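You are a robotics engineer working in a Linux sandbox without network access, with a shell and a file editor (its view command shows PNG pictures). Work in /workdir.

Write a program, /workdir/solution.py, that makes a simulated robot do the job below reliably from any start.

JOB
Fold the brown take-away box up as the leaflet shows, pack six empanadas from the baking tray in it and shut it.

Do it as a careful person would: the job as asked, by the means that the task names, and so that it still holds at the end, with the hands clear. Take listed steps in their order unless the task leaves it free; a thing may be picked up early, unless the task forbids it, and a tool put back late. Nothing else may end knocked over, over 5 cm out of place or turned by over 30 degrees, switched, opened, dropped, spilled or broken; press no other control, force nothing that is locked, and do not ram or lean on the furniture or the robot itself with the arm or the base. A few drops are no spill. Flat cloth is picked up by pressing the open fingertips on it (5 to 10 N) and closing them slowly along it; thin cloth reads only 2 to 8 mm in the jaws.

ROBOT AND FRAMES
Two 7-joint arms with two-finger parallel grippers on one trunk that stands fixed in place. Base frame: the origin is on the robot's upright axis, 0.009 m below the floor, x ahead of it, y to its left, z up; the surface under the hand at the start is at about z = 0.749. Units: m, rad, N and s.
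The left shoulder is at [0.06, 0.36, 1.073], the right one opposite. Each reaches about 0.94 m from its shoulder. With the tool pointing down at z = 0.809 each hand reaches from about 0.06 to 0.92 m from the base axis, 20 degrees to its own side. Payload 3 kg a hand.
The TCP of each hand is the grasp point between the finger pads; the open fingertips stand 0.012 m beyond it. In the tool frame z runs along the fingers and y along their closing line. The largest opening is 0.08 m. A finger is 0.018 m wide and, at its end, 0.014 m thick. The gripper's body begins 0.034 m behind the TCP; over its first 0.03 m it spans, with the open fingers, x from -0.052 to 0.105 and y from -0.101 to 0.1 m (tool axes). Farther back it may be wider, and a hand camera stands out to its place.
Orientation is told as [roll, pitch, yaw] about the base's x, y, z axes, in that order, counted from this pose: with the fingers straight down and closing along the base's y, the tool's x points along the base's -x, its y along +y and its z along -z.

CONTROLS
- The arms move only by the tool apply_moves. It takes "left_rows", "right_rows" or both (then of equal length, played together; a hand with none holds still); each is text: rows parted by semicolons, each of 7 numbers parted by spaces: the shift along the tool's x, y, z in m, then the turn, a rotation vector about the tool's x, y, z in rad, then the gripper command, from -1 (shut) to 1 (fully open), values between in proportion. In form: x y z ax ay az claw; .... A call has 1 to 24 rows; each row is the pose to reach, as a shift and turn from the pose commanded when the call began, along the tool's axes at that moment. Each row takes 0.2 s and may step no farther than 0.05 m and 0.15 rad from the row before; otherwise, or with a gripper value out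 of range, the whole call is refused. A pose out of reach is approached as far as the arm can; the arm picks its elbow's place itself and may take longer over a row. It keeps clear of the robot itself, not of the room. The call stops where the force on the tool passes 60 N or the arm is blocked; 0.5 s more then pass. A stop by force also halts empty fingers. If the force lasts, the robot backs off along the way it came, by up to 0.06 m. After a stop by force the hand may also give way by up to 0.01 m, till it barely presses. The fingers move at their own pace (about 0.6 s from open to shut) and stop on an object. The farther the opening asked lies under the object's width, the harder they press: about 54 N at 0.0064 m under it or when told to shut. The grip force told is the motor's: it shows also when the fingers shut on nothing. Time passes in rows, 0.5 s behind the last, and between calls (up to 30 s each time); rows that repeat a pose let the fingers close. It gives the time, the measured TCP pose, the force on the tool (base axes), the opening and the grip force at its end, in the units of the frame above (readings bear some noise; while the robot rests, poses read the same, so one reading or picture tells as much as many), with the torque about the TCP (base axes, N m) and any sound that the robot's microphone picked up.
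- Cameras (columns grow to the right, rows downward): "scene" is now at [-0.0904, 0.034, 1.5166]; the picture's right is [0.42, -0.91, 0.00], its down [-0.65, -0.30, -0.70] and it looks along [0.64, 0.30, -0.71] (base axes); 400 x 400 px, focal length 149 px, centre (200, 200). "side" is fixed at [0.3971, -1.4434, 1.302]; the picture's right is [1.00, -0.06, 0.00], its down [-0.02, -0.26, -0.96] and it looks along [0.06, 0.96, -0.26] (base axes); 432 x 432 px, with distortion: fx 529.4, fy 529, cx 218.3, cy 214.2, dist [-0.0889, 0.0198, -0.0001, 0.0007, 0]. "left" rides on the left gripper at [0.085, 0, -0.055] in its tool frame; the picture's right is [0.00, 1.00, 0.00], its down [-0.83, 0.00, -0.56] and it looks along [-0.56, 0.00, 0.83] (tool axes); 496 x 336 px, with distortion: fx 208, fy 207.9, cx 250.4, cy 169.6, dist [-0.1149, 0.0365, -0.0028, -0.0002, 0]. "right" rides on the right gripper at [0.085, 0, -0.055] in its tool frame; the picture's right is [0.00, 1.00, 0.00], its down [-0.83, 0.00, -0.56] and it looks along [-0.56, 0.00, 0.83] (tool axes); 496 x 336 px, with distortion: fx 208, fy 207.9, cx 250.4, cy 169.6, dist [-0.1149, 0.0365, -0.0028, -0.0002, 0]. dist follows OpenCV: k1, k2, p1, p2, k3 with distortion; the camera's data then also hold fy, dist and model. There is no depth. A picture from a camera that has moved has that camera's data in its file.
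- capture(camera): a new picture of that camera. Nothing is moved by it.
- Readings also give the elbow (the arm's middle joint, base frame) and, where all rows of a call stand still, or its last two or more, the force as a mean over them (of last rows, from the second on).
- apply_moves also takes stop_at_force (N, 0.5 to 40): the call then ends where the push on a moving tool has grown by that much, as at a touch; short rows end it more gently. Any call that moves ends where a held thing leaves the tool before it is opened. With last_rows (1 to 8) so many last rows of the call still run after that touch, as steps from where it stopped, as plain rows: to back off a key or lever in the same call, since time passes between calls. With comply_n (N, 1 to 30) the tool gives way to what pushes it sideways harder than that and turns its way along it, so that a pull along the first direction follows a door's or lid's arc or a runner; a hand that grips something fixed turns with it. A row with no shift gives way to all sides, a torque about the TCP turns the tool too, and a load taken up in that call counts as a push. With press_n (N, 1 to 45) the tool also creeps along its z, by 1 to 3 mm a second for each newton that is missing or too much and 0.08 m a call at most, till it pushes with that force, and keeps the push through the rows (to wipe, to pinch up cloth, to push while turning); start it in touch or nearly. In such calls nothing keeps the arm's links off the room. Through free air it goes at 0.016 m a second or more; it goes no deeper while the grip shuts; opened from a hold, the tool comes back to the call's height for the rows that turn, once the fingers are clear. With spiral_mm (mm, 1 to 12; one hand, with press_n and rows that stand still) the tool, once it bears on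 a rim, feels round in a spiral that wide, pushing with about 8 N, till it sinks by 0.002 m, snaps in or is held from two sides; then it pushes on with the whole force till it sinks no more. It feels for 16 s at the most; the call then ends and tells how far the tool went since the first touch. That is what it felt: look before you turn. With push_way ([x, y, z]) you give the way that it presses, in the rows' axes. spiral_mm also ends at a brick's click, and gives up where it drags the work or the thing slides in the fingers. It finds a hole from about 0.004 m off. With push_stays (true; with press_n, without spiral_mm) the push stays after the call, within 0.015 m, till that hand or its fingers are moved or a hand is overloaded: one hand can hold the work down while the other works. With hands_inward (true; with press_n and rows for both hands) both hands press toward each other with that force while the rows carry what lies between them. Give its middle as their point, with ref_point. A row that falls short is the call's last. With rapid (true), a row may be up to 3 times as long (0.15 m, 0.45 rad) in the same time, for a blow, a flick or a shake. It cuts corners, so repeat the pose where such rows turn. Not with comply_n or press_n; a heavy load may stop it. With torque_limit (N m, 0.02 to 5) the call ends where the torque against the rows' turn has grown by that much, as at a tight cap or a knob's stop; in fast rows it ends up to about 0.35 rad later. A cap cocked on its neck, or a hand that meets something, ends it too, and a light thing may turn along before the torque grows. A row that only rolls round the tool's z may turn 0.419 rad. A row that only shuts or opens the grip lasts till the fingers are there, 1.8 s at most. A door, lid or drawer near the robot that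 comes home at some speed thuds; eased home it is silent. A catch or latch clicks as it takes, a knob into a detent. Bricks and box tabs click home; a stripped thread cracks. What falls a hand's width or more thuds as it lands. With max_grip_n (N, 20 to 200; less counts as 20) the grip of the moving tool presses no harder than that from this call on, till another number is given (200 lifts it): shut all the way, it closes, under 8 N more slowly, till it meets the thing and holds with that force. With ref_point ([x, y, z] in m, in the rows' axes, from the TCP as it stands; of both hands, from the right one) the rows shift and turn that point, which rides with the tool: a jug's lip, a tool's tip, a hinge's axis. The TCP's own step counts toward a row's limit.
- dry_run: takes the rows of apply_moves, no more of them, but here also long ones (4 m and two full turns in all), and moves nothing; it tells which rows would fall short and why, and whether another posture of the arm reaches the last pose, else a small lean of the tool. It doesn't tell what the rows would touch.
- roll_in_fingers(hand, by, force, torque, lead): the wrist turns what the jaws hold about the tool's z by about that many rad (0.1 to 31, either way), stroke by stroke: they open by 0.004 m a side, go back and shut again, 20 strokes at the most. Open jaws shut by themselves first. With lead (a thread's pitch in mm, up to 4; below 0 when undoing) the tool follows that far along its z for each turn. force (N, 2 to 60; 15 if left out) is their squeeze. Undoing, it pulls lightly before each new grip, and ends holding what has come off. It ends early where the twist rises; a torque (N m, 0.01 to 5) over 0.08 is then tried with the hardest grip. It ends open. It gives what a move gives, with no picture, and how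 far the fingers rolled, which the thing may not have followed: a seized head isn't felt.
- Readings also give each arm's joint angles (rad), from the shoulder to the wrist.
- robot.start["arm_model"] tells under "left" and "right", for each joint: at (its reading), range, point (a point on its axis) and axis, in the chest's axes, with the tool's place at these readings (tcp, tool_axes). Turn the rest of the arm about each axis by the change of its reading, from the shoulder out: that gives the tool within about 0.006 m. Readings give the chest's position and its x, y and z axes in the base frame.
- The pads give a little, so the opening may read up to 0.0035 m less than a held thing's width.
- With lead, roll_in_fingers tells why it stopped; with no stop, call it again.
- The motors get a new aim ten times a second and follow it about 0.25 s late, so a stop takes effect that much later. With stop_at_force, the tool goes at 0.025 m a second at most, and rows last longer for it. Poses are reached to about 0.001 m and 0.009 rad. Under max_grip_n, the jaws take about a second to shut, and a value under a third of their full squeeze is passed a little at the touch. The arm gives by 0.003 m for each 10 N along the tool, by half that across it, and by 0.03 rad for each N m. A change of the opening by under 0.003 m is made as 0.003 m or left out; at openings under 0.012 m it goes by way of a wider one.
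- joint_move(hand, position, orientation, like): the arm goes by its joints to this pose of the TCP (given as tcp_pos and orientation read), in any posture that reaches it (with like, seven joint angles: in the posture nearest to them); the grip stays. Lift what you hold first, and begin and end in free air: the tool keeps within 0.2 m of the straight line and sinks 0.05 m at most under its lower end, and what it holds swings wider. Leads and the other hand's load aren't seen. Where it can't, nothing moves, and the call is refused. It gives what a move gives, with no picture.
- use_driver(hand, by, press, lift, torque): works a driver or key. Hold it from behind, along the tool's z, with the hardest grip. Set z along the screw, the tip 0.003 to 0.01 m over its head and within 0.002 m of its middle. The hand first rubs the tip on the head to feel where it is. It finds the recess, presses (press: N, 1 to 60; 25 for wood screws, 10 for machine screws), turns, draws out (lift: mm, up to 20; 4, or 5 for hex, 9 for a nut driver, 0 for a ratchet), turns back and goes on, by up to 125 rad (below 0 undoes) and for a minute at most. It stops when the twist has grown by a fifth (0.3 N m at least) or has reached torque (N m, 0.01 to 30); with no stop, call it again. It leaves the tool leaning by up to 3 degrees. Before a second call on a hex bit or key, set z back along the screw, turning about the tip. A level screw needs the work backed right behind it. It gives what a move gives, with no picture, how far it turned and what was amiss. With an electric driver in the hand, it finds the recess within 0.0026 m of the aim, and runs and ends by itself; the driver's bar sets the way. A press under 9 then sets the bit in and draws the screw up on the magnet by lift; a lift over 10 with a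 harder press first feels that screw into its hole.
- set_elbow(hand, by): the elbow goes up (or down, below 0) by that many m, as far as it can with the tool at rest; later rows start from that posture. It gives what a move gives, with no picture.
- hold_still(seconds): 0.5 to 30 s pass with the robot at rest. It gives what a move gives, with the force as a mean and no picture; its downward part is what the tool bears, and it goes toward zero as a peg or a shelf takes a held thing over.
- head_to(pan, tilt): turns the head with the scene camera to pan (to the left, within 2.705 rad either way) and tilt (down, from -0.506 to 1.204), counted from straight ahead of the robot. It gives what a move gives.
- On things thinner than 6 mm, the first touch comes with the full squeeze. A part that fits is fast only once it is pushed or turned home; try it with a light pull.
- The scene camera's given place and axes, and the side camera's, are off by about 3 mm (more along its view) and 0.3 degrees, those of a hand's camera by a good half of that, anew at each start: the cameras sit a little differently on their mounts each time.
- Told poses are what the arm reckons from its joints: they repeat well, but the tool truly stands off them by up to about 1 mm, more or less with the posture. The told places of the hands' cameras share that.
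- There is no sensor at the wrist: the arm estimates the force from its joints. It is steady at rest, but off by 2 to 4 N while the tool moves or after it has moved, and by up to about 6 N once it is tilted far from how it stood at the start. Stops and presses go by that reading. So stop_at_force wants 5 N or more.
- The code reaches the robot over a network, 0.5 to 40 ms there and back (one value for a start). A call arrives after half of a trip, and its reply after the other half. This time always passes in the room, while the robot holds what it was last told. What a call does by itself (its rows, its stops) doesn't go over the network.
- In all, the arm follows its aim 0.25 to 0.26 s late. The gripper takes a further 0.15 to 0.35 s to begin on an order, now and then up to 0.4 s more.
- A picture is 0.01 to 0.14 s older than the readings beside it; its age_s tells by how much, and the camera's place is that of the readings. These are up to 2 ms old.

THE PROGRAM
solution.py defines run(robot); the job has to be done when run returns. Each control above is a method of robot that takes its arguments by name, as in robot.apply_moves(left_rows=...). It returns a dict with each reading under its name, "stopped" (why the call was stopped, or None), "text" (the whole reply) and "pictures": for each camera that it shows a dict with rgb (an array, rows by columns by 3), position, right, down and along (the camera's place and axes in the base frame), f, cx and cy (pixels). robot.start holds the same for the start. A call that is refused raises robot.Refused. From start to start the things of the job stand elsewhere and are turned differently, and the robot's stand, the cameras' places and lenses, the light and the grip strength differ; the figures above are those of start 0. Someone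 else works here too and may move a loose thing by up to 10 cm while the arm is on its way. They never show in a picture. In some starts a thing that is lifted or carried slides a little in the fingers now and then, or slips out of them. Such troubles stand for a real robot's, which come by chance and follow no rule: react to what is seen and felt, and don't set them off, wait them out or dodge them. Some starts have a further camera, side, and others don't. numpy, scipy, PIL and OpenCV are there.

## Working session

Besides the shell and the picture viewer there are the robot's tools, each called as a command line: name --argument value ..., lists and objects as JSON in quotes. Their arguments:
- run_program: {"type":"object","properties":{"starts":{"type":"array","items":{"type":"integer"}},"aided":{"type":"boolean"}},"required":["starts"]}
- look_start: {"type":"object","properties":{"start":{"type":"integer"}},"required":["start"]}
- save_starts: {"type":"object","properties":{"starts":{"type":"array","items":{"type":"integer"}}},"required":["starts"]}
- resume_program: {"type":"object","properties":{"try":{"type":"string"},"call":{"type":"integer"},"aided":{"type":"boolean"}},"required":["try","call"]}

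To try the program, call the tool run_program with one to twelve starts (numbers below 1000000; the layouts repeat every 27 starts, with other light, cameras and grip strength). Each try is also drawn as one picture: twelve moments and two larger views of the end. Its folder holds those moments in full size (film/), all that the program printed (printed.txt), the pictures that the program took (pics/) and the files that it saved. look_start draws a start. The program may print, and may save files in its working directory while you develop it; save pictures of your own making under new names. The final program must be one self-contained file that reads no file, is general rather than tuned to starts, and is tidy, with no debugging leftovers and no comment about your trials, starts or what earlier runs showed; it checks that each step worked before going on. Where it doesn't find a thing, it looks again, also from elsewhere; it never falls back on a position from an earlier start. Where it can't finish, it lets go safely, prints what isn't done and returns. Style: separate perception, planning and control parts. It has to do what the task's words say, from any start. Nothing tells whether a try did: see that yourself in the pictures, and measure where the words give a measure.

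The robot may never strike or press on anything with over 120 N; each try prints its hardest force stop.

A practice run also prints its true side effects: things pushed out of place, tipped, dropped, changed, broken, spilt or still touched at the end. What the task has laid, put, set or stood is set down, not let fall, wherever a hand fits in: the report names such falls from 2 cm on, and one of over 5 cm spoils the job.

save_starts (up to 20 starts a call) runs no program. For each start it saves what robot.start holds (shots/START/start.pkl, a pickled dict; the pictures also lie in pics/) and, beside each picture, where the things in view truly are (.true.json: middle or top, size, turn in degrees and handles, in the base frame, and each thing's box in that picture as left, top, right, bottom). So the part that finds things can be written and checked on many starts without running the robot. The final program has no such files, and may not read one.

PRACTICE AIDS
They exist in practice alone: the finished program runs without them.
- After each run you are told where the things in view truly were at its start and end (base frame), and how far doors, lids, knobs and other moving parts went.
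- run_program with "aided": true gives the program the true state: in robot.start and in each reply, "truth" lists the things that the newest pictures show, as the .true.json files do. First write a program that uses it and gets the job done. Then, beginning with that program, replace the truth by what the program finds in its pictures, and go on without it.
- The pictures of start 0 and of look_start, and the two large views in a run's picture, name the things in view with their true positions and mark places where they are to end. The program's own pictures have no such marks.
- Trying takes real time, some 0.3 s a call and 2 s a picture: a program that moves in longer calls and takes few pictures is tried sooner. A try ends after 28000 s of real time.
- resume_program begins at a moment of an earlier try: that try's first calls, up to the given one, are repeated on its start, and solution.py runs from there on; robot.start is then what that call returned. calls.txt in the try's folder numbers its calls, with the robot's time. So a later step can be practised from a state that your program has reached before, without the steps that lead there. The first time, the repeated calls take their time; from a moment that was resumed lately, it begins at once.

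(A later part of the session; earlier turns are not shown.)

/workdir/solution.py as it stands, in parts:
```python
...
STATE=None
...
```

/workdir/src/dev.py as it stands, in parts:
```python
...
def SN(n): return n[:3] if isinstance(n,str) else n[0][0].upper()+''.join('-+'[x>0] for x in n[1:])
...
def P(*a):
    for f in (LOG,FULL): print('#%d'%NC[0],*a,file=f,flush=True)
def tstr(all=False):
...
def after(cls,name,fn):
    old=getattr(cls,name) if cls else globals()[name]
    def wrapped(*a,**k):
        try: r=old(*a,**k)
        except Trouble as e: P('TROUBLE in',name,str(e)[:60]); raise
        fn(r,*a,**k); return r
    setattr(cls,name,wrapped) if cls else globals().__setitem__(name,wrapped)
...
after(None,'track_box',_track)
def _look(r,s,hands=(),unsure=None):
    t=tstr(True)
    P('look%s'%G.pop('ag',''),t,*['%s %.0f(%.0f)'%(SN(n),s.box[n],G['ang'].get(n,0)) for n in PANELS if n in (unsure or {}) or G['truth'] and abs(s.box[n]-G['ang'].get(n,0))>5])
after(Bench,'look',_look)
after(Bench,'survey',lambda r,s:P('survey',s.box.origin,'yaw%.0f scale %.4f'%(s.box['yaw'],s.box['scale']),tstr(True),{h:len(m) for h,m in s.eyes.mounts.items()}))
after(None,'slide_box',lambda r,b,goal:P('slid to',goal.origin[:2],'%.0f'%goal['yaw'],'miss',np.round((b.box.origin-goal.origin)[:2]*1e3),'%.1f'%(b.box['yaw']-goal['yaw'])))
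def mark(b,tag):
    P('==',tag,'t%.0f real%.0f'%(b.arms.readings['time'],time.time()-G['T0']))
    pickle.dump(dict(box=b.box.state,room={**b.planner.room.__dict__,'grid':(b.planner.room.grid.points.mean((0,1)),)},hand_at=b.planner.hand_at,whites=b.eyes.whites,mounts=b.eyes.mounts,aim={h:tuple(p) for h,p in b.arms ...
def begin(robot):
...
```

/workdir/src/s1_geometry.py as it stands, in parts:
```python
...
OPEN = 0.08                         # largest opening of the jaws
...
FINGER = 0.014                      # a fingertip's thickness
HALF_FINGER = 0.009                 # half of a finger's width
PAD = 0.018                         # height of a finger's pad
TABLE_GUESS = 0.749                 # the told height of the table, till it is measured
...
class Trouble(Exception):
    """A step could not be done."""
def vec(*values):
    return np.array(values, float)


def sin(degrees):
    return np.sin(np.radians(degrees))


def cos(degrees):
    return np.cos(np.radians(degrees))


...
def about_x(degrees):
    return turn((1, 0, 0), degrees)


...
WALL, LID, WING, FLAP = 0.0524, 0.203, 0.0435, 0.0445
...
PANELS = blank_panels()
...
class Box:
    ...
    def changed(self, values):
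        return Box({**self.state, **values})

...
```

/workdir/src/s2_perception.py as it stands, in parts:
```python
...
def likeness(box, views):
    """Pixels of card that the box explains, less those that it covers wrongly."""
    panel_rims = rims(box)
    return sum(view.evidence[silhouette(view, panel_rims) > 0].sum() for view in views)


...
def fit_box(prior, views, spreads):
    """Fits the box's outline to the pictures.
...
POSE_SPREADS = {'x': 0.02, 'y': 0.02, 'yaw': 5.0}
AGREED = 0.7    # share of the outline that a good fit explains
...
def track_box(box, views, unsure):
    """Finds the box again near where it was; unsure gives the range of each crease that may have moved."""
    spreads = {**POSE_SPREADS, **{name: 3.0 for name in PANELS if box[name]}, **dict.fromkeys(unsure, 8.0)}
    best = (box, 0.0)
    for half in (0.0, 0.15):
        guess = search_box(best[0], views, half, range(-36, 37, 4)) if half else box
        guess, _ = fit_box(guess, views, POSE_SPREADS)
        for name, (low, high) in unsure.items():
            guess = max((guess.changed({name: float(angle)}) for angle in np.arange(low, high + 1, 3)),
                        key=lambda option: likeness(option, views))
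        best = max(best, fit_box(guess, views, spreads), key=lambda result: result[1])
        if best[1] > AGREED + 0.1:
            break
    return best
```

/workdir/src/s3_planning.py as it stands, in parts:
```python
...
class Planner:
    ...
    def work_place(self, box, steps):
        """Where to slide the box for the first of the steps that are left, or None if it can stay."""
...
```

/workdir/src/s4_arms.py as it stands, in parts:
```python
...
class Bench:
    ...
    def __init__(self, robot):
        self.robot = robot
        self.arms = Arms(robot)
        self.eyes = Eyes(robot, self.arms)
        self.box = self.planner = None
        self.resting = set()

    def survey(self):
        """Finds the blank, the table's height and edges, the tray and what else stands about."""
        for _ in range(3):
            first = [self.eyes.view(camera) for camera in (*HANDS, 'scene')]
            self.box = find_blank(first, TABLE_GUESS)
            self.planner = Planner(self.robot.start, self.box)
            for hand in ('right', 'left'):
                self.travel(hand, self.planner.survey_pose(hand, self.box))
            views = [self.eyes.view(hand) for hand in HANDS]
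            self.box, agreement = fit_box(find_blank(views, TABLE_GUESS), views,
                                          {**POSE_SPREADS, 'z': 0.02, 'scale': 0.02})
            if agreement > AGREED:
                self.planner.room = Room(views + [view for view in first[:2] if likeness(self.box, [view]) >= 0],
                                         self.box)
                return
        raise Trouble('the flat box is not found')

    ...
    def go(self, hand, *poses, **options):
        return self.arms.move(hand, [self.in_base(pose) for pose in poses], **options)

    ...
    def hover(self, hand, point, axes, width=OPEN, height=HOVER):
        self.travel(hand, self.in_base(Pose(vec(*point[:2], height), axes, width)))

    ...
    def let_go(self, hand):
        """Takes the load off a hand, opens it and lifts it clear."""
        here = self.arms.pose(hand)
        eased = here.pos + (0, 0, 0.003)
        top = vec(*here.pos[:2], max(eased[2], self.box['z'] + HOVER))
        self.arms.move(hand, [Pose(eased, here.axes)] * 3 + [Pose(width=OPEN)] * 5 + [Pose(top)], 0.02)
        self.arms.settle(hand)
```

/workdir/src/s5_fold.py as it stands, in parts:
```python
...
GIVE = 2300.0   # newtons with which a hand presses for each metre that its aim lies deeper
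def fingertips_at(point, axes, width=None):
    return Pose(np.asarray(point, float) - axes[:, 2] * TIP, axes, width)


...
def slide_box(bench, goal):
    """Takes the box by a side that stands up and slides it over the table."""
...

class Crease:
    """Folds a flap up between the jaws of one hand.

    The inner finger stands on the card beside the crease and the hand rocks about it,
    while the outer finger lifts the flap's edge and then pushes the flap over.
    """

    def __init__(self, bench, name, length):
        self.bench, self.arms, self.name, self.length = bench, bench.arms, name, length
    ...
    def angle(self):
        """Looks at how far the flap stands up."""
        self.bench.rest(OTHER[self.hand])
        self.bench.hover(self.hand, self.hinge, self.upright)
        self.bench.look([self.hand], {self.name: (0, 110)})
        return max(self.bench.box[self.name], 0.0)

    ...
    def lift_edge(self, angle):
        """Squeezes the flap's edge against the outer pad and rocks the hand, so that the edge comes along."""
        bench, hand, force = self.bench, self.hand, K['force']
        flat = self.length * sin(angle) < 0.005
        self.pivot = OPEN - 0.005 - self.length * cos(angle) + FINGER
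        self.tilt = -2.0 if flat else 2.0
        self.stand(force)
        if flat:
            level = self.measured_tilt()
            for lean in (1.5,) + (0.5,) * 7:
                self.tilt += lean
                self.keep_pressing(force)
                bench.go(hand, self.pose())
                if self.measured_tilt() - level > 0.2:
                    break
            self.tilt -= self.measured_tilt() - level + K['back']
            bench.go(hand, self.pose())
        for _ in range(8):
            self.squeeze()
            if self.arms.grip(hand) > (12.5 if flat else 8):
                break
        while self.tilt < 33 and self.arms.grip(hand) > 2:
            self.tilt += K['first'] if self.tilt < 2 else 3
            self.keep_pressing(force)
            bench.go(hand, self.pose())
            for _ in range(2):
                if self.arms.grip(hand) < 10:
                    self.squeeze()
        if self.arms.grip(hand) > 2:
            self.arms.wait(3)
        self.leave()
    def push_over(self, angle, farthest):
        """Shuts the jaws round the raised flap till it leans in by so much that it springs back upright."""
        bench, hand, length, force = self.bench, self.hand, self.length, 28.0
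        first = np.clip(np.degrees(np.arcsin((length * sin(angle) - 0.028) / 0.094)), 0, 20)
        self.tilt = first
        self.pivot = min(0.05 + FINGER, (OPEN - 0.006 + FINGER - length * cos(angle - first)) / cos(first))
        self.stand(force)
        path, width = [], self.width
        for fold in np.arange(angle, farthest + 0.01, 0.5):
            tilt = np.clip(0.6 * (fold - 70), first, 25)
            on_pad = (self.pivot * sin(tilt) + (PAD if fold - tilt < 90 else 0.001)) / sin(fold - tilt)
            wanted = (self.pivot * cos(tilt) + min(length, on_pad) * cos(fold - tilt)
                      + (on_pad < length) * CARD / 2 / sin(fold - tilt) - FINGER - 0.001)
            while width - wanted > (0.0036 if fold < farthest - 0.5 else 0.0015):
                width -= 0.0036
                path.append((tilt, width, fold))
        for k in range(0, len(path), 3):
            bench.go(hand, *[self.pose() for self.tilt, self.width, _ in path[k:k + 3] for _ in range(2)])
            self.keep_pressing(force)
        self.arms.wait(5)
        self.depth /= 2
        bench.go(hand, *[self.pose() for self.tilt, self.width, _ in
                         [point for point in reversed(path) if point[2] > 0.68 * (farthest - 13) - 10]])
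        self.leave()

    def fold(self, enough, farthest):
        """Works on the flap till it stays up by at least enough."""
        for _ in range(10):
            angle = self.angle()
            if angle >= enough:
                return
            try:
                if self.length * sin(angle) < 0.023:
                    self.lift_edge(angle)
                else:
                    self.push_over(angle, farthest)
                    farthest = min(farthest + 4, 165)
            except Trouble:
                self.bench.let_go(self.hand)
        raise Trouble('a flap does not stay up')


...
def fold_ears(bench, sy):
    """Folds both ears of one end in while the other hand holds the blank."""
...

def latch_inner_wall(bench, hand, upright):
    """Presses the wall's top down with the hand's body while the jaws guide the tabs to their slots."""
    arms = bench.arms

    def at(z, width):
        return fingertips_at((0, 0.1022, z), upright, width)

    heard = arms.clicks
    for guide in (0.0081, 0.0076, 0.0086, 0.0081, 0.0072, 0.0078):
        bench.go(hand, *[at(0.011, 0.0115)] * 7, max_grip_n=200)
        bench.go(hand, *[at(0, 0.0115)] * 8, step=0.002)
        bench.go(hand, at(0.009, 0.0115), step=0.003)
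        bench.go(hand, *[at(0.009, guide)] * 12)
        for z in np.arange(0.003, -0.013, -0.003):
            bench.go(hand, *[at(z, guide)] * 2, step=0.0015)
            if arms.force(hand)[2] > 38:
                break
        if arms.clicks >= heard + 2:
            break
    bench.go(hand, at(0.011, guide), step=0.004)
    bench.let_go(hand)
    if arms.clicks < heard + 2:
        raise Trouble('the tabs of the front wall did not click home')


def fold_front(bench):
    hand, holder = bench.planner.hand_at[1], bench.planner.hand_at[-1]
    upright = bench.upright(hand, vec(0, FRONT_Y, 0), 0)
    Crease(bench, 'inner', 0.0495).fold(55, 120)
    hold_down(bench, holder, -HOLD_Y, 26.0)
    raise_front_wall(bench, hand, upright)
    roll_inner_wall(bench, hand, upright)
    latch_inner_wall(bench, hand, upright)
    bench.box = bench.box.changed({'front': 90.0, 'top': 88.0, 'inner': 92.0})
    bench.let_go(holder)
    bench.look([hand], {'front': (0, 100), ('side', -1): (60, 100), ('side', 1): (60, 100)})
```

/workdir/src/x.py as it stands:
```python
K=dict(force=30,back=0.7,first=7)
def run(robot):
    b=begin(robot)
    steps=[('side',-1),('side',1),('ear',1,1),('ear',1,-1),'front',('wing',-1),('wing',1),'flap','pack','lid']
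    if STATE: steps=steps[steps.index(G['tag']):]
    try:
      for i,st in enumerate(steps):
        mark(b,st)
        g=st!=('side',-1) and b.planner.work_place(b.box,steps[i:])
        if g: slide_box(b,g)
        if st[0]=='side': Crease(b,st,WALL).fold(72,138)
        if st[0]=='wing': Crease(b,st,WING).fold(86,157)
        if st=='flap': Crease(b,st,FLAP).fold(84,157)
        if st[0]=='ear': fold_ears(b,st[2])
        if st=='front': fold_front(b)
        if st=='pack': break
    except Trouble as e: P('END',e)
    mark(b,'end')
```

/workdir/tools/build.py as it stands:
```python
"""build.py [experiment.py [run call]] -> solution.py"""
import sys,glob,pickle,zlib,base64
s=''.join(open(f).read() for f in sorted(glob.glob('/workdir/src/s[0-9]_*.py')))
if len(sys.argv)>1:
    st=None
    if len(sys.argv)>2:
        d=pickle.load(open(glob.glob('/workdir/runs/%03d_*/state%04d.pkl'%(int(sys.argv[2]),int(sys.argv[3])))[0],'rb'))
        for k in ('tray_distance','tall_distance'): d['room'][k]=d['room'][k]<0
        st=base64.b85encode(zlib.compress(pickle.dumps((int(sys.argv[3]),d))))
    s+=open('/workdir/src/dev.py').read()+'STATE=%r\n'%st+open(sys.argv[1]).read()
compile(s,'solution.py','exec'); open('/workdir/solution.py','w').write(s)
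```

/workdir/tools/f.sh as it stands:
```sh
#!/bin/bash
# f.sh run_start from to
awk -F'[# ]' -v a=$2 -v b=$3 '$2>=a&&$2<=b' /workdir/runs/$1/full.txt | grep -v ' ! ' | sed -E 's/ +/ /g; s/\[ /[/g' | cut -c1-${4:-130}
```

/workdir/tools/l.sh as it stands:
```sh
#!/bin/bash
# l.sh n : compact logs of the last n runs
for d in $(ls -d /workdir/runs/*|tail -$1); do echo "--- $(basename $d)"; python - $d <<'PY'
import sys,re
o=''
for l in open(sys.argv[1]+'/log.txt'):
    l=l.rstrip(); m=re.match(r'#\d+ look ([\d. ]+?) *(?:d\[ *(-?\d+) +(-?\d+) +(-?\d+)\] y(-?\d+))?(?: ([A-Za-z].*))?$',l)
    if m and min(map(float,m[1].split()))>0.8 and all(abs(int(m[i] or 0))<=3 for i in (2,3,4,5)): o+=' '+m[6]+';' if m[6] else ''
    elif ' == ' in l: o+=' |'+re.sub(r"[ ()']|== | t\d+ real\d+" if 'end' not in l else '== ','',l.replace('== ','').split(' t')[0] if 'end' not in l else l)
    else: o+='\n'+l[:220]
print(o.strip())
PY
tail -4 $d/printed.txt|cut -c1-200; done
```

```bash
cd /workdir && python - <<'E'
import re
def sub(f,a,b):
    s=open(f).read(); assert s.count(a)==1,(f,a,s.count(a)); open(f,'w').write(s.replace(a,b))
open('tools/ed.py','w').write('''def sub(f,a,b):
    import glob
    f=glob.glob('/workdir/src/'+f+'*')[0]; s=open(f).read(); assert s.count(a)==1,(f,a,s.count(a)); open(f,'w').write(s.replace(a,b))
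def between(f,a,b,new):
    """replaces from the start of a up to (not including) b"""
    import glob
    f=glob.glob('/workdir/src/'+f+'*')[0]; s=open(f).read(); assert s.count(a)==1,(f,a,s.count(a)); i=s.index(a); j=s.index(b,i+1) if b else len(s); open(f,'w').write(s[:i]+new+s[j:])
''')
exec(open('tools/ed.py').read())
sub('s1',"PAD = 0.018 ","BODY = 0.0466                       # the hand's body behind the fingertips\nPAD = 0.018 ")
sub('s2',"key=lambda option: likeness(option, views))","key=lambda option: likeness(option, views) - 2 * abs(option[name] - box[name]))")
sub('s4',"""            if agreement > AGREED:
                self.planner.room""","""            if abs(self.box['scale'] - 1) < 0.015:    # too little to be told from a change of height
                self.box, agreement = fit_box(self.box.changed({'scale': 1.0}), views, {**POSE_SPREADS, 'z': 0.02})
            if agreement > AGREED:
                self.planner.room""")
sub('s4',"        self.resting = set()\n","        self.resting = set()\n        self.steps_left = []\n")
sub('s5',"K['force']","30.0"); sub('s5',"K['back']","0.7"); sub('s5',"K['first']","7")
sub('s5',"self.bench.hover(self.hand, self.hinge, self.upright)","self.bench.hover(self.hand, self.hinge - 0.07 * self.outward, self.upright)")
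sub('s5',"""        first = np.clip(np.degrees(np.arcsin((length * sin(angle) - 0.028) / 0.094)), 0, 20)
        self.tilt = first
        self.pivot = min(0.05 + FINGER, (OPEN - 0.006 + FINGER - length * cos(angle - first)) / cos(first))
""","""
        def least_tilt(fold):
            \"\"\"The tilt that keeps the flap's edge between the outer pad and the hand's body.\"\"\"
            return np.clip(np.degrees(np.arcsin((length * sin(min(fold, 90)) - 0.029) / 0.075)), 0, 20)

        self.tilt = least_tilt(angle)
        self.pivot = min(0.05 + FINGER, (OPEN - 0.006 + FINGER - length * cos(angle - self.tilt)) / cos(self.tilt))
""")
sub('s5',"tilt = np.clip(0.6 * (fold - 70), first, 25)","tilt = np.clip(0.6 * (fold - 70), least_tilt(fold), 25)")
sub('s5',"if self.length * sin(angle) < 0.023:","if angle < 42:")
sub('s5',"""            if angle >= enough:
                return
""","""            if angle >= enough:
                return
            if make_room(self.bench):
                continue
""")
sub('s5',"class Crease:",'''def make_room(bench):
    """Slides the box where the next step needs it, once there is a side to take it by; tells whether it did."""
    goal = max(bench.box['side', sx] for sx in (-1, 1)) > 60 and bench.planner.work_place(bench.box, bench.steps_left)
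    if goal:
        slide_box(bench, goal)
    return bool(goal)


class Crease:''')
between('s5',"def latch_inner_wall","def fold_front",'''def latch_inner_wall(bench, hand, upright):
    """Presses the wall's top down with the hand's body while the inner finger edges the tabs to their slots."""
    arms = bench.arms

    def at(top, swing=0.0):
        axes = about_x(swing) @ upright
        return fingertips_at(vec(0, 0.1022, top) + axes[:, 2] * BODY, axes, 0.0115)

    heard = arms.clicks
    for force in (32, 40, 46):
        top = 0.058
        bench.go(hand, *[at(top)] * 7, max_grip_n=200)
        for swing in (0, 0, 0, *range(1, 8)):
            top -= np.clip((force - arms.force(hand)[2]) / GIVE, -0.004, 0.009)
            bench.go(hand, *[at(top, swing)] * 4, step=0.002)
            if arms.clicks >= heard + 2:
                break
        bench.go(hand, at(0.058), step=0.004)
        if arms.clicks >= heard + 2:
            break
    bench.let_go(hand)
    if arms.clicks < heard + 2:
        raise Trouble('the tabs of the front wall did not click home')


''')
sub('s5',"Crease(bench, 'inner', 0.0495).fold(55, 120)","Crease(bench, 'top', 0.0551).fold(55, 120)")
s=open('tools/build.py').read()
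s=s.replace("glob.glob('/workdir/runs/%03d_*/state%04d.pkl'%(int(sys.argv[2]),int(sys.argv[3])))[0]","'/workdir/runs/%s/state%04d.pkl'%(sys.argv[2],int(sys.argv[3]))")
open('tools/build.py','w').write(s)
sub('dev',"G['truth'] and abs(s.box[n]-G['ang'].get(n,0))>5])","G['truth'] and abs(s.box[n]-G['ang'].get(n,0))>8 and G.get(('told',n))!=G.__setitem__(('told',n),round(G['ang'].get(n,0)/5)) and False])")
between('dev',"def _look","after(Bench,'look'",'''def _look(r,s,hands=(),unsure=None):
    t=tstr(True); o=[]
    for n in PANELS:
        a=G['ang'].get(n,0); e=s.box[n]-a
        if n in (unsure or {}) or G['truth'] and abs(e)>10 and abs(e-G.get(('e',n),0))>8: o.append('%s %.0f(%.0f)'%(SN(n),s.box[n],a)); G['e',n]=e
    P('look%s'%G.pop('ag',''),t,*o)
''')
open('src/x.py','w').write('''def run(robot):
    b=begin(robot)
    steps=[('side',-1),('side',1),('ear',1,1),('ear',1,-1),'front',('wing',-1),('wing',1),'flap','pack','lid']
    if STATE: steps=steps[steps.index(G['tag']):]
    try:
      for i,st in enumerate(steps):
        mark(b,st); b.steps_left=steps[i:]
        make_room(b)
        if st[0]=='side': Crease(b,st,WALL).fold(72,138)
        if st[0]=='wing': Crease(b,st,WING).fold(88,157)
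        if st=='flap': Crease(b,st,FLAP).fold(84,157)
        if st[0]=='ear': fold_ears(b,st[2])
        if st=='front': fold_front(b); break
        if st=='pack': break
    except Trouble as e: P('END',e)
    mark(b,'end')
''')
E
python tools/build.py src/x.py 046_start21 251
```

```text
(no output)
```

resume_program --try "046_start21" --call 251 --aided true

```text
start 21: the program ran to its end; ended at 656 s after 179 calls; force stops 0; side effects: order box lid is still touched; picture: runs/047_start21/film.png
truly, at the start (base frame, m): brown take-away box middle [0.606, 0.156, 0.739], turned -162.0 degrees; empanada middle [0.677, 0.636, 0.753], turned 13.0 degrees; brown take-away box inside top [0.606, 0.155, 0.74], turned -162.0 degrees; empanada middle [0.57, 0.605, 0.753], turned 18.0 degrees; empanada middle [0.699, 0.562, 0.753], turned 20.0 degrees; empanada middle [0.591, 0.53, 0.753], turned 11.0 degrees; empanada middle [0.462, 0.573, 0.753], turned 14.0 degrees; empanada middle [0.484, 0.499, 0.753], turned 19.0 degrees; brown take-away box right back ear middle [0.519, -0.009, 0.739], turned to 0.0 degrees (shut 90.0, open 0.0); brown take-away box back wall middle [0.646, 0.03, 0.739], turned to -0.0 degrees (shut 90.0, open 0.0); brown take-away box right side middle [0.479, 0.116, 0.739], turned to 0.0 degrees (shut 90.0, open 0.0); baking tray middle [0.581, 0.568, 0.742], turned 106.0 degrees; brown take-away box right lid wing middle [0.567, -0.132, 0.739], turned to 0.0 degrees (shut 90.0, open 0.0); brown take-away box lid middle [0.684, -0.091, 0.739], turned to 0.0 degrees (shut 90.0, open 0.0); brown take-away box left back ear middle [0.772, 0.071, 0.739], turned to 0.0 degrees (shut 90.0, open 0.0); brown take-away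 box left side middle [0.732, 0.196, 0.739], turned to 0.0 degrees (shut 90.0, open 0.0)
truly, at the end (base frame, m): brown take-away box middle [0.578, 0.083, 0.739], turned -173.0 degrees; empanada middle [0.677, 0.636, 0.753], turned 13.0 degrees; brown take-away box inside top [0.578, 0.082, 0.74], turned -173.0 degrees; empanada middle [0.57, 0.605, 0.753], turned 18.0 degrees; empanada middle [0.699, 0.562, 0.753], turned 20.0 degrees; empanada middle [0.591, 0.53, 0.753], turned 11.0 degrees; empanada middle [0.462, 0.573, 0.753], turned 14.0 degrees; empanada middle [0.484, 0.499, 0.753], turned 19.0 degrees; brown take-away box back wall middle [0.594, -0.048, 0.739], turned to -0.0 degrees (shut 90.0, open 0.0); brown take-away box lid middle [0.61, -0.174, 0.739], turned to 0.0 degrees (shut 90.0, open 0.0); brown take-away box inner wall middle [0.564, 0.195, 0.793], turned to 60.3 degrees (shut 90.0, open 0.0); brown take-away box wall top middle [0.561, 0.22, 0.783], turned to 50.8 degrees (shut 90.0, open 0.0); brown take-away box right back ear middle [0.512, -0.029, 0.766], turned to 88.7 degrees (shut 90.0, open 0.0); brown take-away box left back ear middle [0.671, -0.009, 0.768], turned to 88.2 degrees (shut 90.0, open 0.0); brown take-away box front wall middle [0.563, 0.204, 0.759], turned to 51.8 degrees (shut 90.0, open 0.0); brown take-away box left front ear middle [0.645, 0.196, 0.768], turned to 88.3 degrees (shut 90.0, open 0.0)
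truly, parts that move: brown take-away box right back ear turns from 90 (shut) to 0 (open) degrees: 0 at the start, -25.4 to 153.3 on the way, 88.7 at the end; brown take-away box back wall turns from 90 (shut) to 0 (open) degrees: -0 at the start, -0.9 to 1.8 on the way, -0 at the end; brown take-away box right side turns from 90 (shut) to 0 (open) degrees: 0 at the start, 0 to 146.6 on the way, 81 at the end; brown take-away box right lid wing turns from 90 (shut) to 0 (open) degrees: 0 at the start, 0 to 0.3 on the way, 0.3 at the end; brown take-away box lid turns from 90 (shut) to 0 (open) degrees: 0 at the start, 0 to 1.1 on the way, 0 at the end; brown take-away box left back ear turns from 90 (shut) to 0 (open) degrees: 0 at the start, -12.8 to 152.3 on the way, 88.2 at the end; brown take-away box left side turns from 90 (shut) to 0 (open) degrees: 0 at the start, 0 to 142.1 on the way, 78.6 at the end; brown take-away box inner wall turns from 90 (shut) to 0 (open) degrees: -0 at the start, -6.4 to 102.1 on the way, 60.3 at the end
```

```bash
cd /workdir && tools/l.sh 1; d=$(ls -d runs/*|tail -1); grep -E 'latch|roll' $d/full.txt | sed -E 's/ +/ /g; s/\[ /[/g' | cut -c1-120
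```

```text
--- 047_start21
|#251front top 2(0) E-- 39(89) E-+ 39(88) E+- 39(88) E++ 39(90); top 19(5) inn 0(20); top 29(7);
#363 look 0.75 d[ 1 -4 -1] y-1 top 51(20)
#375 look 0.74 d[-1  6 -1] y0 top 72(52) top 81(52);
#430 END the tabs of the front wall did not click home |#430 end t656 real715
#389 roll_inne:1041 l[0 201 67] t-35.5 F[0 1 0] w40.3/42.0 g0 
#390 roll_inne:1042 l[1 91 62] t-15.4 F[0 2 6] w43.4/42.0 g0 top=57 inn=32 fro=92 E-+=104 E++=109
#391 roll_inne:1043 l[1 99 31] t-0.6 F[-1 0 9] w17.1/15.0 g8 d[2 2 -1] y0 inn=74 fro=89 top=90 E-+=90 E++=90
#392 roll_inne:1046 l[1 100 31] t-1.0 F[-1 -5 10] w16.1/0.0 g18 inn=79 top=87
#393 roll_inne:1046 l[1 100 31] t-1.0 F[-1 -5 10] w15.7/0.0 g18 inn=80
#394 latch_inn:1060 l[1 100 31] t-1.0 F[-3 -1 18] w15.7/11.5 g14 top=86
#395 latch_inn:1063 l[1 100 31] t-0.9 F[-9 2 33] w15.7/11.5 g14 inn=81 top=85
#396 latch_inn:1063 l[1 100 31] t-0.9 F[-8 2 33] w15.7/11.5 g14 
#397 latch_inn:1063 l[1 100 31] t-0.9 F[-7 2 30] w15.4/11.5 g14 inn=82 top=84
#398 latch_inn:1063 l[1 100 31] t-0.4 F[-9 2 32] w15.4/11.5 g14 inn=84 fro=90 top=83 E++=90
#399 latch_inn:1063 l[1 100 31] t0.7 F[-10 -1 32] w15.7/11.5 g14 inn=85 top=82
#400 latch_inn:1063 l[1 100 31] t1.4 F[-10 -1 32] w15.7/11.5 g14 
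#401 latch_inn:1063 l[1 100 31] t2.5 F[-9 -3 32] w16.1/11.5 g15 
#402 latch_inn:1063 l[1 100 31] t3.2 F[-8 -4 30] w16.4/11.5 g15 inn=86
#403 latch_inn:1063 l[1 100 31] t3.9 F[-8 -4 33] w16.4/11.5 g16 
#404 latch_inn:1063 l[1 100 31] t5.1 F[-8 -4 32] w16.4/11.5 g14 inn=88 top=80
#405 latch_inn:1066 l[2 101 30] t-0.6 F[-2 0 14] w14.7/11.5 g10 inn=89
#406 latch_inn:1060 l[2 101 30] t-0.6 F[-3 1 15] w14.7/11.5 g10 E++=90
#407 latch_inn:1063 l[2 100 28] t-0.7 F[-6 4 31] w15.0/11.5 g11 inn=90 top=80
#408 latch_inn:1063 l[3 100 26] t-0.8 F[-6 3 34] w15.4/11.5 g11 
#409 latch_inn:1063 l[3 100 23] t-0.9 F[-5 3 36] w15.4/11.5 g12 inn=90
#410 latch_inn:1063 l[3 100 22] t-0.2 F[-5 2 36] w15.7/11.5 g12 inn=92 top=78 E++=90
#411 latch_inn:1063 l[3 100 21] t0.5 F[-4 0 36] w15.7/11.5 g12 inn=94 fro=90 top=76 E++=91 E-+=91
#412 latch_inn:1063 l[4 100 20] t0.9 F[-7 -1 38] w15.7/11.5 g12 
#413 latch_inn:1063 l[4 100 20] t2.1 F[-8 0 41] w15.7/11.5 g12 inn=95
#414 latch_inn:1063 l[4 100 20] t3.0 F[-7 -2 41] w15.7/11.5 g12 top=75
#415 latch_inn:1063 l[4 100 20] t4.0 F[-5 -2 38] w16.1/11.5 g13 d[2 2 -1] y-1 inn=96
#416 latch_inn:1063 l[4 100 20] t4.9 F[-6 -4 40] w16.1/11.5 g14 top=75
#417 latch_inn:1066 l[1 102 23] t-0.3 F[3 -1 -1] w12.9/11.5 g6 d[0 2 0] y0 fro=89 inn=99 top=74 E++=90 lid=1 E-+=90
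#418 latch_inn:1060 l[1 102 23] t-0.2 F[3 -2 -1] w12.9/11.5 g5 d[0 2 1] y0 t1
#419 latch_inn:1063 l[1 102 21] t-0.6 F[-4 2 15] w12.9/11.5 g6 d[0 2 -1] y0 lid=0
#420 latch_inn:1063 l[1 102 20] t-0.7 F[-11 4 37] w12.9/11.5 g6 
#421 latch_inn:1063 l[1 102 20] t-0.7 F[-11 6 46] w12.9/11.5 g7 
#422 latch_inn:1063 l[1 102 20] t-0.3 F[-14 7 46] w12.9/11.5 g6 E++=90
#423 latch_inn:1063 l[1 102 20] t0.5 F[-13 5 46] w12.9/11.5 g6 fro=90 inn=101 top=72 E++=91 E-+=91
#424 latch_inn:1063 l[1 102 20] t0.9 F[-12 3 45] w12.9/11.5 g5 
#425 latch_inn:1063 l[2 102 20] t2.2 F[-11 2 45] w13.3/11.5 g6 
#426 latch_inn:1063 l[2 102 20] t2.8 F[-12 3 47] w13.3/11.5 g6 
#427 latch_inn:1063 l[2 102 20] t4.0 F[-10 0 44] w13.6/11.5 g7 inn=102
#428 latch_inn:1063 l[2 102 20] t5.0 F[-11 -1 45] w13.6/11.5 g8 
#429 latch_inn:1066 l[1 102 23] t-0.2 F[3 0 0] w12.6/11.5 g4 d[0 2 0] y0 t1 fro=89 E++=90 lid=1 E-+=90
```

```bash
cd /workdir && for d in runs/046_start21 runs/046_start7; do grep -E 'latch|roll|raise' $d/full.txt | sed -E 's/ +/ /g; s/\[ /[/g; s/E[-+]{2}=[0-9]+//g' | cut -c1-120 | head -17; done; tools/f.sh 047_start21 290 388 | grep -vE 'squeeze|travel|stand' | cut -c1-100 | tail -48
```

```text
#335 raise_fro:1002 l[0 165 36] t0.2 F[0 -1 0] w69.6/70.0 g0 d[0 -3 -1] y-0
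#337 raise_fro:1004 l[0 101 89] t13.6 F[0 1 0] w2.4/0.0 g20 d[1 -3 0] y-0 t1 inn=-9 top=33 bac=1 fro=80
#338 raise_fro:1005 l[0 101 89] t13.5 F[1 1 0] w2.4/0.0 g20 top=32
#339 raise_fro:1007 l[0 138 78] t7.8 F[2 -4 0] w2.4/0.0 g20 d[1 -3 4] y-0 t2 inn=3 top=54 fro=38 bac=2 lid=1
#340 raise_fro:1008 l[0 138 79] t7.7 F[-1 -2 1] w40.3/40.0 g0 d[1 -3 -1] y-0 bac=-0 fro=37 lid=0
#341 raise_fro:1009 l[0 132 128] t7.7 F[0 -1 0] w40.3/40.0 g0 
#342 roll_inne:1023 l[0 200 67] t-35.1 F[-2 -1 -2] w40.3/42.0 g0 
#343 roll_inne:1024 l[0 91 58] t-15.0 F[-2 -1 4] w43.4/42.0 g0 top=81 inn=16 fro=88  
#344 roll_inne:1025 l[0 95 33] t0.1 F[-1 -2 2] w21.3/15.0 g1 d[1 -2 -1] y-0 inn=76 top=83  
#344 ! roll_inner_wall 1025 stopped in row 11 (left hand): the held thing left the tool; 
#345 roll_inne:1025 l[0 100 28] t-0.3 F[-1 -3 5] w17.1/15.0 g6 d[2 1 -1] y-0 inn=80 fro=89 top=86
#346 roll_inne:1028 l[1 103 28] t-0.9 F[-1 -3 7] w13.6/0.0 g21 d[2 4 -1] y-0 inn=93 fro=90 top=77
#347 roll_inne:1028 l[1 103 28] t-0.9 F[-1 -3 6] w13.6/0.0 g20 inn=94 top=76 
#348 latch_inn:1040 l[1 103 28] t-0.3 F[-3 1 14] w13.6/11.5 g7 inn=96 top=75 
#349 latch_inn:1041 l[2 102 22] t-0.7 F[-5 1 24] w14.3/11.5 g10 d[3 3 -1] y-0 top=76  
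#350 latch_inn:1042 l[1 103 22] t-0.6 F[0 -2 5] w14.3/11.5 g9 d[2 3 -1] y1
#351 latch_inn:1043 l[0 103 22] t-0.1 F[-1 1 4] w9.5/8.1 g4 d[2 1 -1] y1 inn=107 top=71
#273 raise_fro:1002 l[0 164 35] t-0.1 F[1 -1 -2] w69.8/70.0 g0 
#275 raise_fro:1004 l[0 102 89] t13.5 F[2 3 -2] w2.5/0.0 g23 d[2 0 -2] y0 t1 inn=-12 top=33 fro=82 
#276 raise_fro:1005 l[0 102 89] t13.4 F[2 3 -2] w2.5/0.0 g23 
#277 raise_fro:1007 l[0 139 79] t7.4 F[1 -1 -1] w2.5/0.0 g23 d[2 0 -1] y0 t1 inn=2 top=50 bac=1 fro=44
#278 raise_fro:1008 l[0 139 79] t7.4 F[2 -1 -1] w40.3/40.0 g0 d[2 1 -3] y0 bac=-0
#279 raise_fro:1009 l[0 132 128] t7.4 F[2 -1 -1] w40.3/40.0 g0 
#280 roll_inne:1023 l[0 200 67] t-34.8 F[1 0 0] w40.3/42.0 g0 
#281 roll_inne:1024 l[0 91 63] t-15.4 F[-3 3 11] w40.3/42.0 g1 top=62 inn=20 fro=93  
#282 roll_inne:1025 l[0 95 32] t-0.2 F[1 0 1] w22.0/15.0 g1 d[2 -1 -3] y0 inn=64 fro=90 top=92  
#282 ! roll_inner_wall 1025 stopped in row 13 (left hand): the held thing left the tool; 
#283 roll_inne:1025 l[1 101 31] t0.0 F[1 -1 -2] w15.5/15.0 g0 d[4 -2 -3] y0 inn=107 top=71
#283 ! roll_inner_wall 1025 stopped in row 5 (left hand): the held thing left the tool; 
#284 roll_inne:1025 l[1 100 27] t-0.3 F[1 0 -2] w15.5/15.0 g0 
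#285 roll_inne:1028 l[0 105 26] t-0.3 F[0 1 -2] w7.9/0.0 g22 d[4 1 -3] y0 inn=108
#286 roll_inne:1028 l[0 105 26] t-0.3 F[0 0 0] w7.6/0.0 g56 
#287 latch_inn:1040 l[0 103 24] t-0.4 F[0 2 2] w12.2/11.5 g4 d[4 2 -3] y0 inn=100 top=73
#288 latch_inn:1041 l[1 101 19] t-0.5 F[-3 3 15] w12.6/11.5 g5 d[5 0 -3] y0
#291 lift_edge:921 l[3 161 31] t25.9 F[-4 7 30] w71.1/68.9 g4 inn=27
#294 lift_edge:921 l[3 158 33] t29.2 F[-4 4 30] w69.3/67.9 g0 inn=32 top=18
#297 lift_edge:921 l[3 155 34] t32.4 F[-3 4 30] w67.2/65.7 g2 inn=39
#300 lift_edge:926 l[3 155 35] t32.9 F[-3 4 32] w66.5/0.0 g6 inn=43 top=14
#301 leave:894 l[1 176 120] t33.6 F[0 -1 -1] w80.1/80.0 g0 d[0 -2 -1] y-0 inn=20 top=5
#303 look 0.81 d[-1 0 -1] y-0 top 19(5) inn 0(20)
#314 leave:894 l[0 181 98] t1.7 F[-1 0 0] w80.1/80.0 g0 d[0 -2 -1] y-0 inn=22 top=7
#316 look 0.81 d[-1 0 -1] y-1 top 29(7)
#327 lift_edge:921 l[2 156 14] t3.1 F[-5 5 24] w53.6/51.7 g4 d[1 -1 -1] y-1 top=16 inn=31
#330 lift_edge:921 l[3 154 16] t5.3 F[-3 7 25] w53.6/50.4 g7 top=18 inn=30 fro=1
#333 lift_edge:921 l[3 153 18] t7.9 F[-4 5 28] w53.2/50.4 g6 d[1 -3 -1] y-1 top=20 inn=29 fro=4
#336 lift_edge:921 l[3 151 20] t11.1 F[-4 7 30] w53.2/50.0 g6 top=22 inn=27 fro=6
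#339 lift_edge:921 l[4 150 22] t13.8 F[-5 8 32] w52.8/50.0 g6 d[2 -3 -1] y-1 top=25 inn=26 fro=8
#342 lift_edge:921 l[4 149 25] t17.0 F[-5 9 34] w52.8/49.6 g5 top=28 inn=24 fro=11
#345 lift_edge:921 l[4 147 27] t19.7 F[-4 7 34] w52.5/49.6 g4 top=30 inn=22 fro=13
#348 lift_edge:921 l[4 145 29] t22.9 F[-3 6 34] w52.5/49.3 g4 top=34 inn=20 fro=15
#351 lift_edge:921 l[3 144 31] t25.8 F[-2 6 34] w52.2/49.3 g4 top=35 inn=19 fro=18
#354 lift_edge:921 l[3 142 33] t29.2 F[-3 7 33] w52.2/49.0 g7 d[2 -4 -1] y-1 top=38 inn=17 fro=20
#357 lift_edge:921 l[3 140 35] t32.2 F[-1 6 34] w51.8/49.0 g6 top=40 inn=16 fro=23
#360 lift_edge:926 l[3 140 35] t32.3 F[-1 5 34] w51.8/0.0 g6 
#361 leave:894 l[0 162 116] t34.7 F[1 -1 -2] w80.1/80.0 g0 d[-1 -8 -1] y-1 inn=21 top=20 fro=6
#363 look 0.75 d[1 -4 -1] y-1 top 51(20)
#366 push_over:950 l[1 156 18] t8.8 F[-2 3 18] w66.5/68.2 g0 d[2 -4 -1] y-1 top=22 inn=23
#367 push_over:950 l[1 148 21] t15.3 F[-2 4 21] w55.6/57.4 g0 inn=32 top=33
#368 push_over:950 l[2 141 21] t18.3 F[-3 4 26] w44.8/46.6 g0 d[3 -5 -1] y-1 inn=44 top=41
#369 push_over:950 l[1 137 20] t18.7 F[-3 4 26] w35.0/35.8 g0 inn=57 top=47
#370 push_over:950 l[2 129 20] t23.7 F[-2 5 29] w24.1/25.0 g0 d[2 -6 -1] y-1 inn=45 top=91
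#371 push_over:952 l[2 129 20] t23.8 F[-2 5 29] w23.8/0.0 g0 inn=44 top=92
#372 push_over:954 l[1 145 23] t16.1 F[1 -6 9] w57.0/57.4 g0 d[2 -8 -1] y-1 inn=27 top=52
#373 leave:894 l[-1 169 109] t16.9 F[1 -1 -1] w80.1/80.0 g0 d[0 -4 -1] y0 fro=5
#375 look 0.74 d[-1 6 -1] y0 top 72(52)
#377 look 0.99 d[1 0 -1] y0
#378 hold_down:809 r[-1 -184 22] t0.3 F[0 1 1] w80.1/80.0 g0 
#379 hold_down:810 r[0 -184 12] t0.0 F[-6 0 20] w79.8/80.0 g0 d[2 0 -1] y0
#381 look 0.83 d[0 1 -1] y0 top 81(52)
#382 raise_fro:1020 l[0 164 35] t-0.4 F[1 1 0] w70.0/70.0 g0 d[0 2 -1] y0
#383 pinch:815 l[0 163 35] t-0.3 F[0 -2 0] w2.4/0.0 g24 d[1 2 -1] y0 inn=32
#384 raise_fro:1022 l[0 102 90] t13.4 F[-1 6 0] w2.4/0.0 g24 d[1 2 2] y0 t2 inn=-6 top=24 bac=2 fro=
#385 raise_fro:1023 l[0 101 90] t13.3 F[-1 6 -1] w2.4/0.0 g24 inn=-6 fro=84
#386 raise_fro:1025 l[0 138 79] t7.2 F[0 -1 -1] w2.4/0.0 g24 d[1 2 3] y0 t2 inn=7 top=43 fro=46
#387 raise_fro:1026 l[0 139 79] t7.2 F[1 -1 -1] w40.3/40.0 g0 d[1 2 -1] y0 bac=-0 fro=45
#388 raise_fro:1027 l[0 132 128] t7.2 F[0 1 -2] w40.3/40.0 g0 
```

```bash
cd /workdir && grep -E 'latch' runs/046_start7/full.txt | sed -E 's/ +/ /g; s/\[ /[/g; s/E[-+]{2}=[0-9]+//g' | cut -c1-120 | tail -n +3; grep -E 'latch' runs/046_start21/full.txt | sed -E 's/ +/ /g; s/\[ /[/g; s/E[-+]{2}=[0-9]+//g; s/latch_inn//' | cut -c1-100 | awk '/:1043/||/:1047/||NR<12' | tail -n +4; python - <<'E'
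import re,glob,numpy as np
for d in sorted(glob.glob('runs/04[67]*')):
    R=[]
    for l in open(d+'/full.txt'):
        m=re.search(r' w([\d.]+)/([\d.]+) g(\d+)',l)
        if m and float(m[2])>0: R.append((float(m[1])-float(m[2]),int(m[3])))
    R=np.array(R); print(d,[ '%d:%s'%(k,np.percentile(R[np.round(R[:,0])==k,1],[10,50,90]).round().astype(int).tolist()) for k in range(1,9) if (np.round(R[:,0])==k).any()])
E
tools/f.sh 047_start21 304 313 90
```

```text
#289 latch_inn:1042 l[0 102 20] t-0.3 F[2 -1 -1] w12.6/11.5 g5 d[4 1 -3] y0
#290 latch_inn:1043 l[0 103 20] t0.0 F[1 1 -1] w10.4/8.1 g19 d[4 1 -2] y0 inn=105 top=71
#291 latch_inn:1045 l[1 102 19] t-0.1 F[-1 3 7] w10.4/8.1 g18 d[5 0 -3] y0
#292 latch_inn:1045 l[1 102 19] t-0.1 F[-2 4 16] w10.4/8.1 g18 
#293 latch_inn:1045 l[1 102 19] t-0.2 F[-3 5 20] w10.4/8.1 g17 inn=105
#294 latch_inn:1045 l[2 101 19] t-0.2 F[-4 6 27] w10.1/8.1 g17 d[6 -1 -3] y0
#295 latch_inn:1045 l[3 101 19] t-0.3 F[-4 6 33] w10.1/8.1 g17 d[6 -2 -3] y0
#296 latch_inn:1045 l[3 100 19] t-0.3 F[-6 8 40] w10.1/8.1 g16 d[7 -2 -3] y0
#297 latch_inn:1040 l[0 103 23] t-0.5 F[1 0 -1] w11.5/11.5 g1 d[4 0 -3] y0
#298 latch_inn:1041 l[1 101 18] t-0.4 F[-2 0 14] w11.5/11.5 g0 d[5 -1 -3] y0 inn=92 top=87
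#298 ! latch_inner_wall 1041 heard: click, click
#299 latch_inn:1042 l[0 102 20] t-0.1 F[0 0 0] w11.5/11.5 g0 d[5 0 -3] y0
#300 latch_inn:1043 l[0 102 20] t-0.1 F[0 3 0] w7.9/7.6 g4 d[4 -1 -3] y0 inn=93
#301 latch_inn:1045 l[1 102 19] t-0.3 F[0 3 7] w7.9/7.6 g4 d[4 -2 -3] y0
#302 latch_inn:1045 l[1 102 18] t-0.3 F[-2 4 12] w7.9/7.6 g4 
#303 latch_inn:1045 l[1 102 18] t-0.3 F[-2 5 18] w7.9/7.6 g4 
#304 latch_inn:1045 l[2 101 18] t-0.3 F[-3 5 24] w7.9/7.6 g4 d[5 -2 -3] y0 inn=92 top=88
#305 latch_inn:1045 l[2 101 18] t-0.4 F[-6 6 31] w8.3/7.6 g5 inn=91 top=89
#306 latch_inn:1045 l[3 100 18] t-0.4 F[-7 6 37] w8.3/7.6 g6 d[6 -3 -3] y0 inn=90
#307 latch_inn:1050 l[0 103 22] t-0.2 F[1 0 -2] w7.9/7.6 g5 d[4 0 -1] y0 t1 top=90 lid=1
#351 :1043 l[0 103 22] t-0.1 F[-1 1 4] w9.5/8.1 g4 d[2 1 -1] y1 inn=107 top=71
#352 :1045 l[1 103 21] t-0.1 F[-5 1 15] w9.5/8.1 g5 
#353 :1045 l[1 103 21] t-0.2 F[-5 3 22] w9.5/8.1 g4 
#354 :1045 l[1 102 21] t-0.2 F[-8 4 29] w9.5/8.1 g5 
#355 :1045 l[1 102 21] t-0.3 F[-11 5 36] w9.5/8.1 g5 inn=106 top=72
#356 :1045 l[2 102 21] t-0.3 F[-12 4 42] w9.5/8.1 g5 d[3 1 -1] y1
#357 :1040 l[0 103 22] t-0.2 F[0 -2 0] w12.6/11.5 g0 d[2 1 -1] y1
#358 :1041 l[1 102 21] t-0.6 F[-6 1 20] w12.6/11.5 g0 
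#360 :1043 l[1 102 21] t-0.3 F[-1 -2 2] w9.5/7.6 g6 
#369 :1043 l[1 103 21] t-0.0 F[-1 -1 3] w8.8/8.6 g12 inn=108 top=71
#379 :1043 l[1 102 21] t-0.0 F[0 -2 0] w11.9/8.1 g1 d[2 0 -1] y1  
#380 :1043 l[0 102 21] t-0.0 F[0 -2 0] w8.8/8.1 g3 inn=108
#389 :1043 l[0 103 21] t-0.1 F[-1 -1 0] w8.8/7.2 g5 d[4 1 -1] y1
#398 :1043 l[0 102 21] t0.0 F[0 -1 0] w9.1/7.8 g3 d[5 1 -1] y1
runs/046_start1 ['1:[0, 0, 4]', '2:[6, 9, 10]', '3:[12, 13, 14]', '4:[0, 0, 0]', '7:[0, 0, 0]']
runs/046_start21 ['1:[0, 0, 4]', '2:[3, 5, 6]', '3:[5, 7, 7]', '4:[2, 7, 9]', '6:[2, 6, 11]']
runs/046_start3 ['1:[0, 0, 2]', '2:[4, 6, 7]', '3:[7, 9, 10]', '4:[9, 11, 13]', '5:[15, 15, 16]', '6:[4, 18, 18]', '7:[0, 0, 0]', '8:[25, 25, 25]']
runs/046_start7 ['1:[0, 0, 6]', '2:[9, 11, 16]', '3:[14, 15, 16]', '7:[1, 1, 1]', '8:[53, 53, 53]']
runs/047_start21 ['1:[0, 4, 6]', '2:[2, 5, 8]', '3:[4, 6, 7]', '4:[11, 12, 14]', '5:[14, 14, 16]']
#304 stand:885 l[0 174 21] t2.0 F[0 0 0] w80.1/79.0 g0 
#305 stand:886 l[1 174 13] t0.2 F[-7 3 25] w79.1/79.0 g0 
#306 squeeze:890 l[1 172 13] t-0.1 F[-7 2 23] w75.9/75.9 g0 d[0 -1 -1] y-0
#307 squeeze:890 l[1 170 13] t0.2 F[-8 3 24] w72.1/72.7 g0 
#308 squeeze:890 l[1 169 13] t0.2 F[-6 3 23] w68.6/68.9 g0 top=6
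#309 squeeze:890 l[1 167 13] t0.3 F[-7 3 25] w65.1/65.4 g0 top=7 inn=22
#310 squeeze:890 l[1 165 13] t0.2 F[-6 2 23] w61.6/61.9 g0 top=8 inn=23
#311 squeeze:890 l[1 164 13] t0.1 F[-7 3 25] w58.4/58.4 g0 top=9 inn=26
#312 squeeze:890 l[2 162 13] t0.5 F[-6 3 26] w54.9/55.2 g0 top=10 inn=28
#313 squeeze:890 l[2 160 13] t0.5 F[-6 4 26] w51.8/51.7 g0 top=11 inn=30
```

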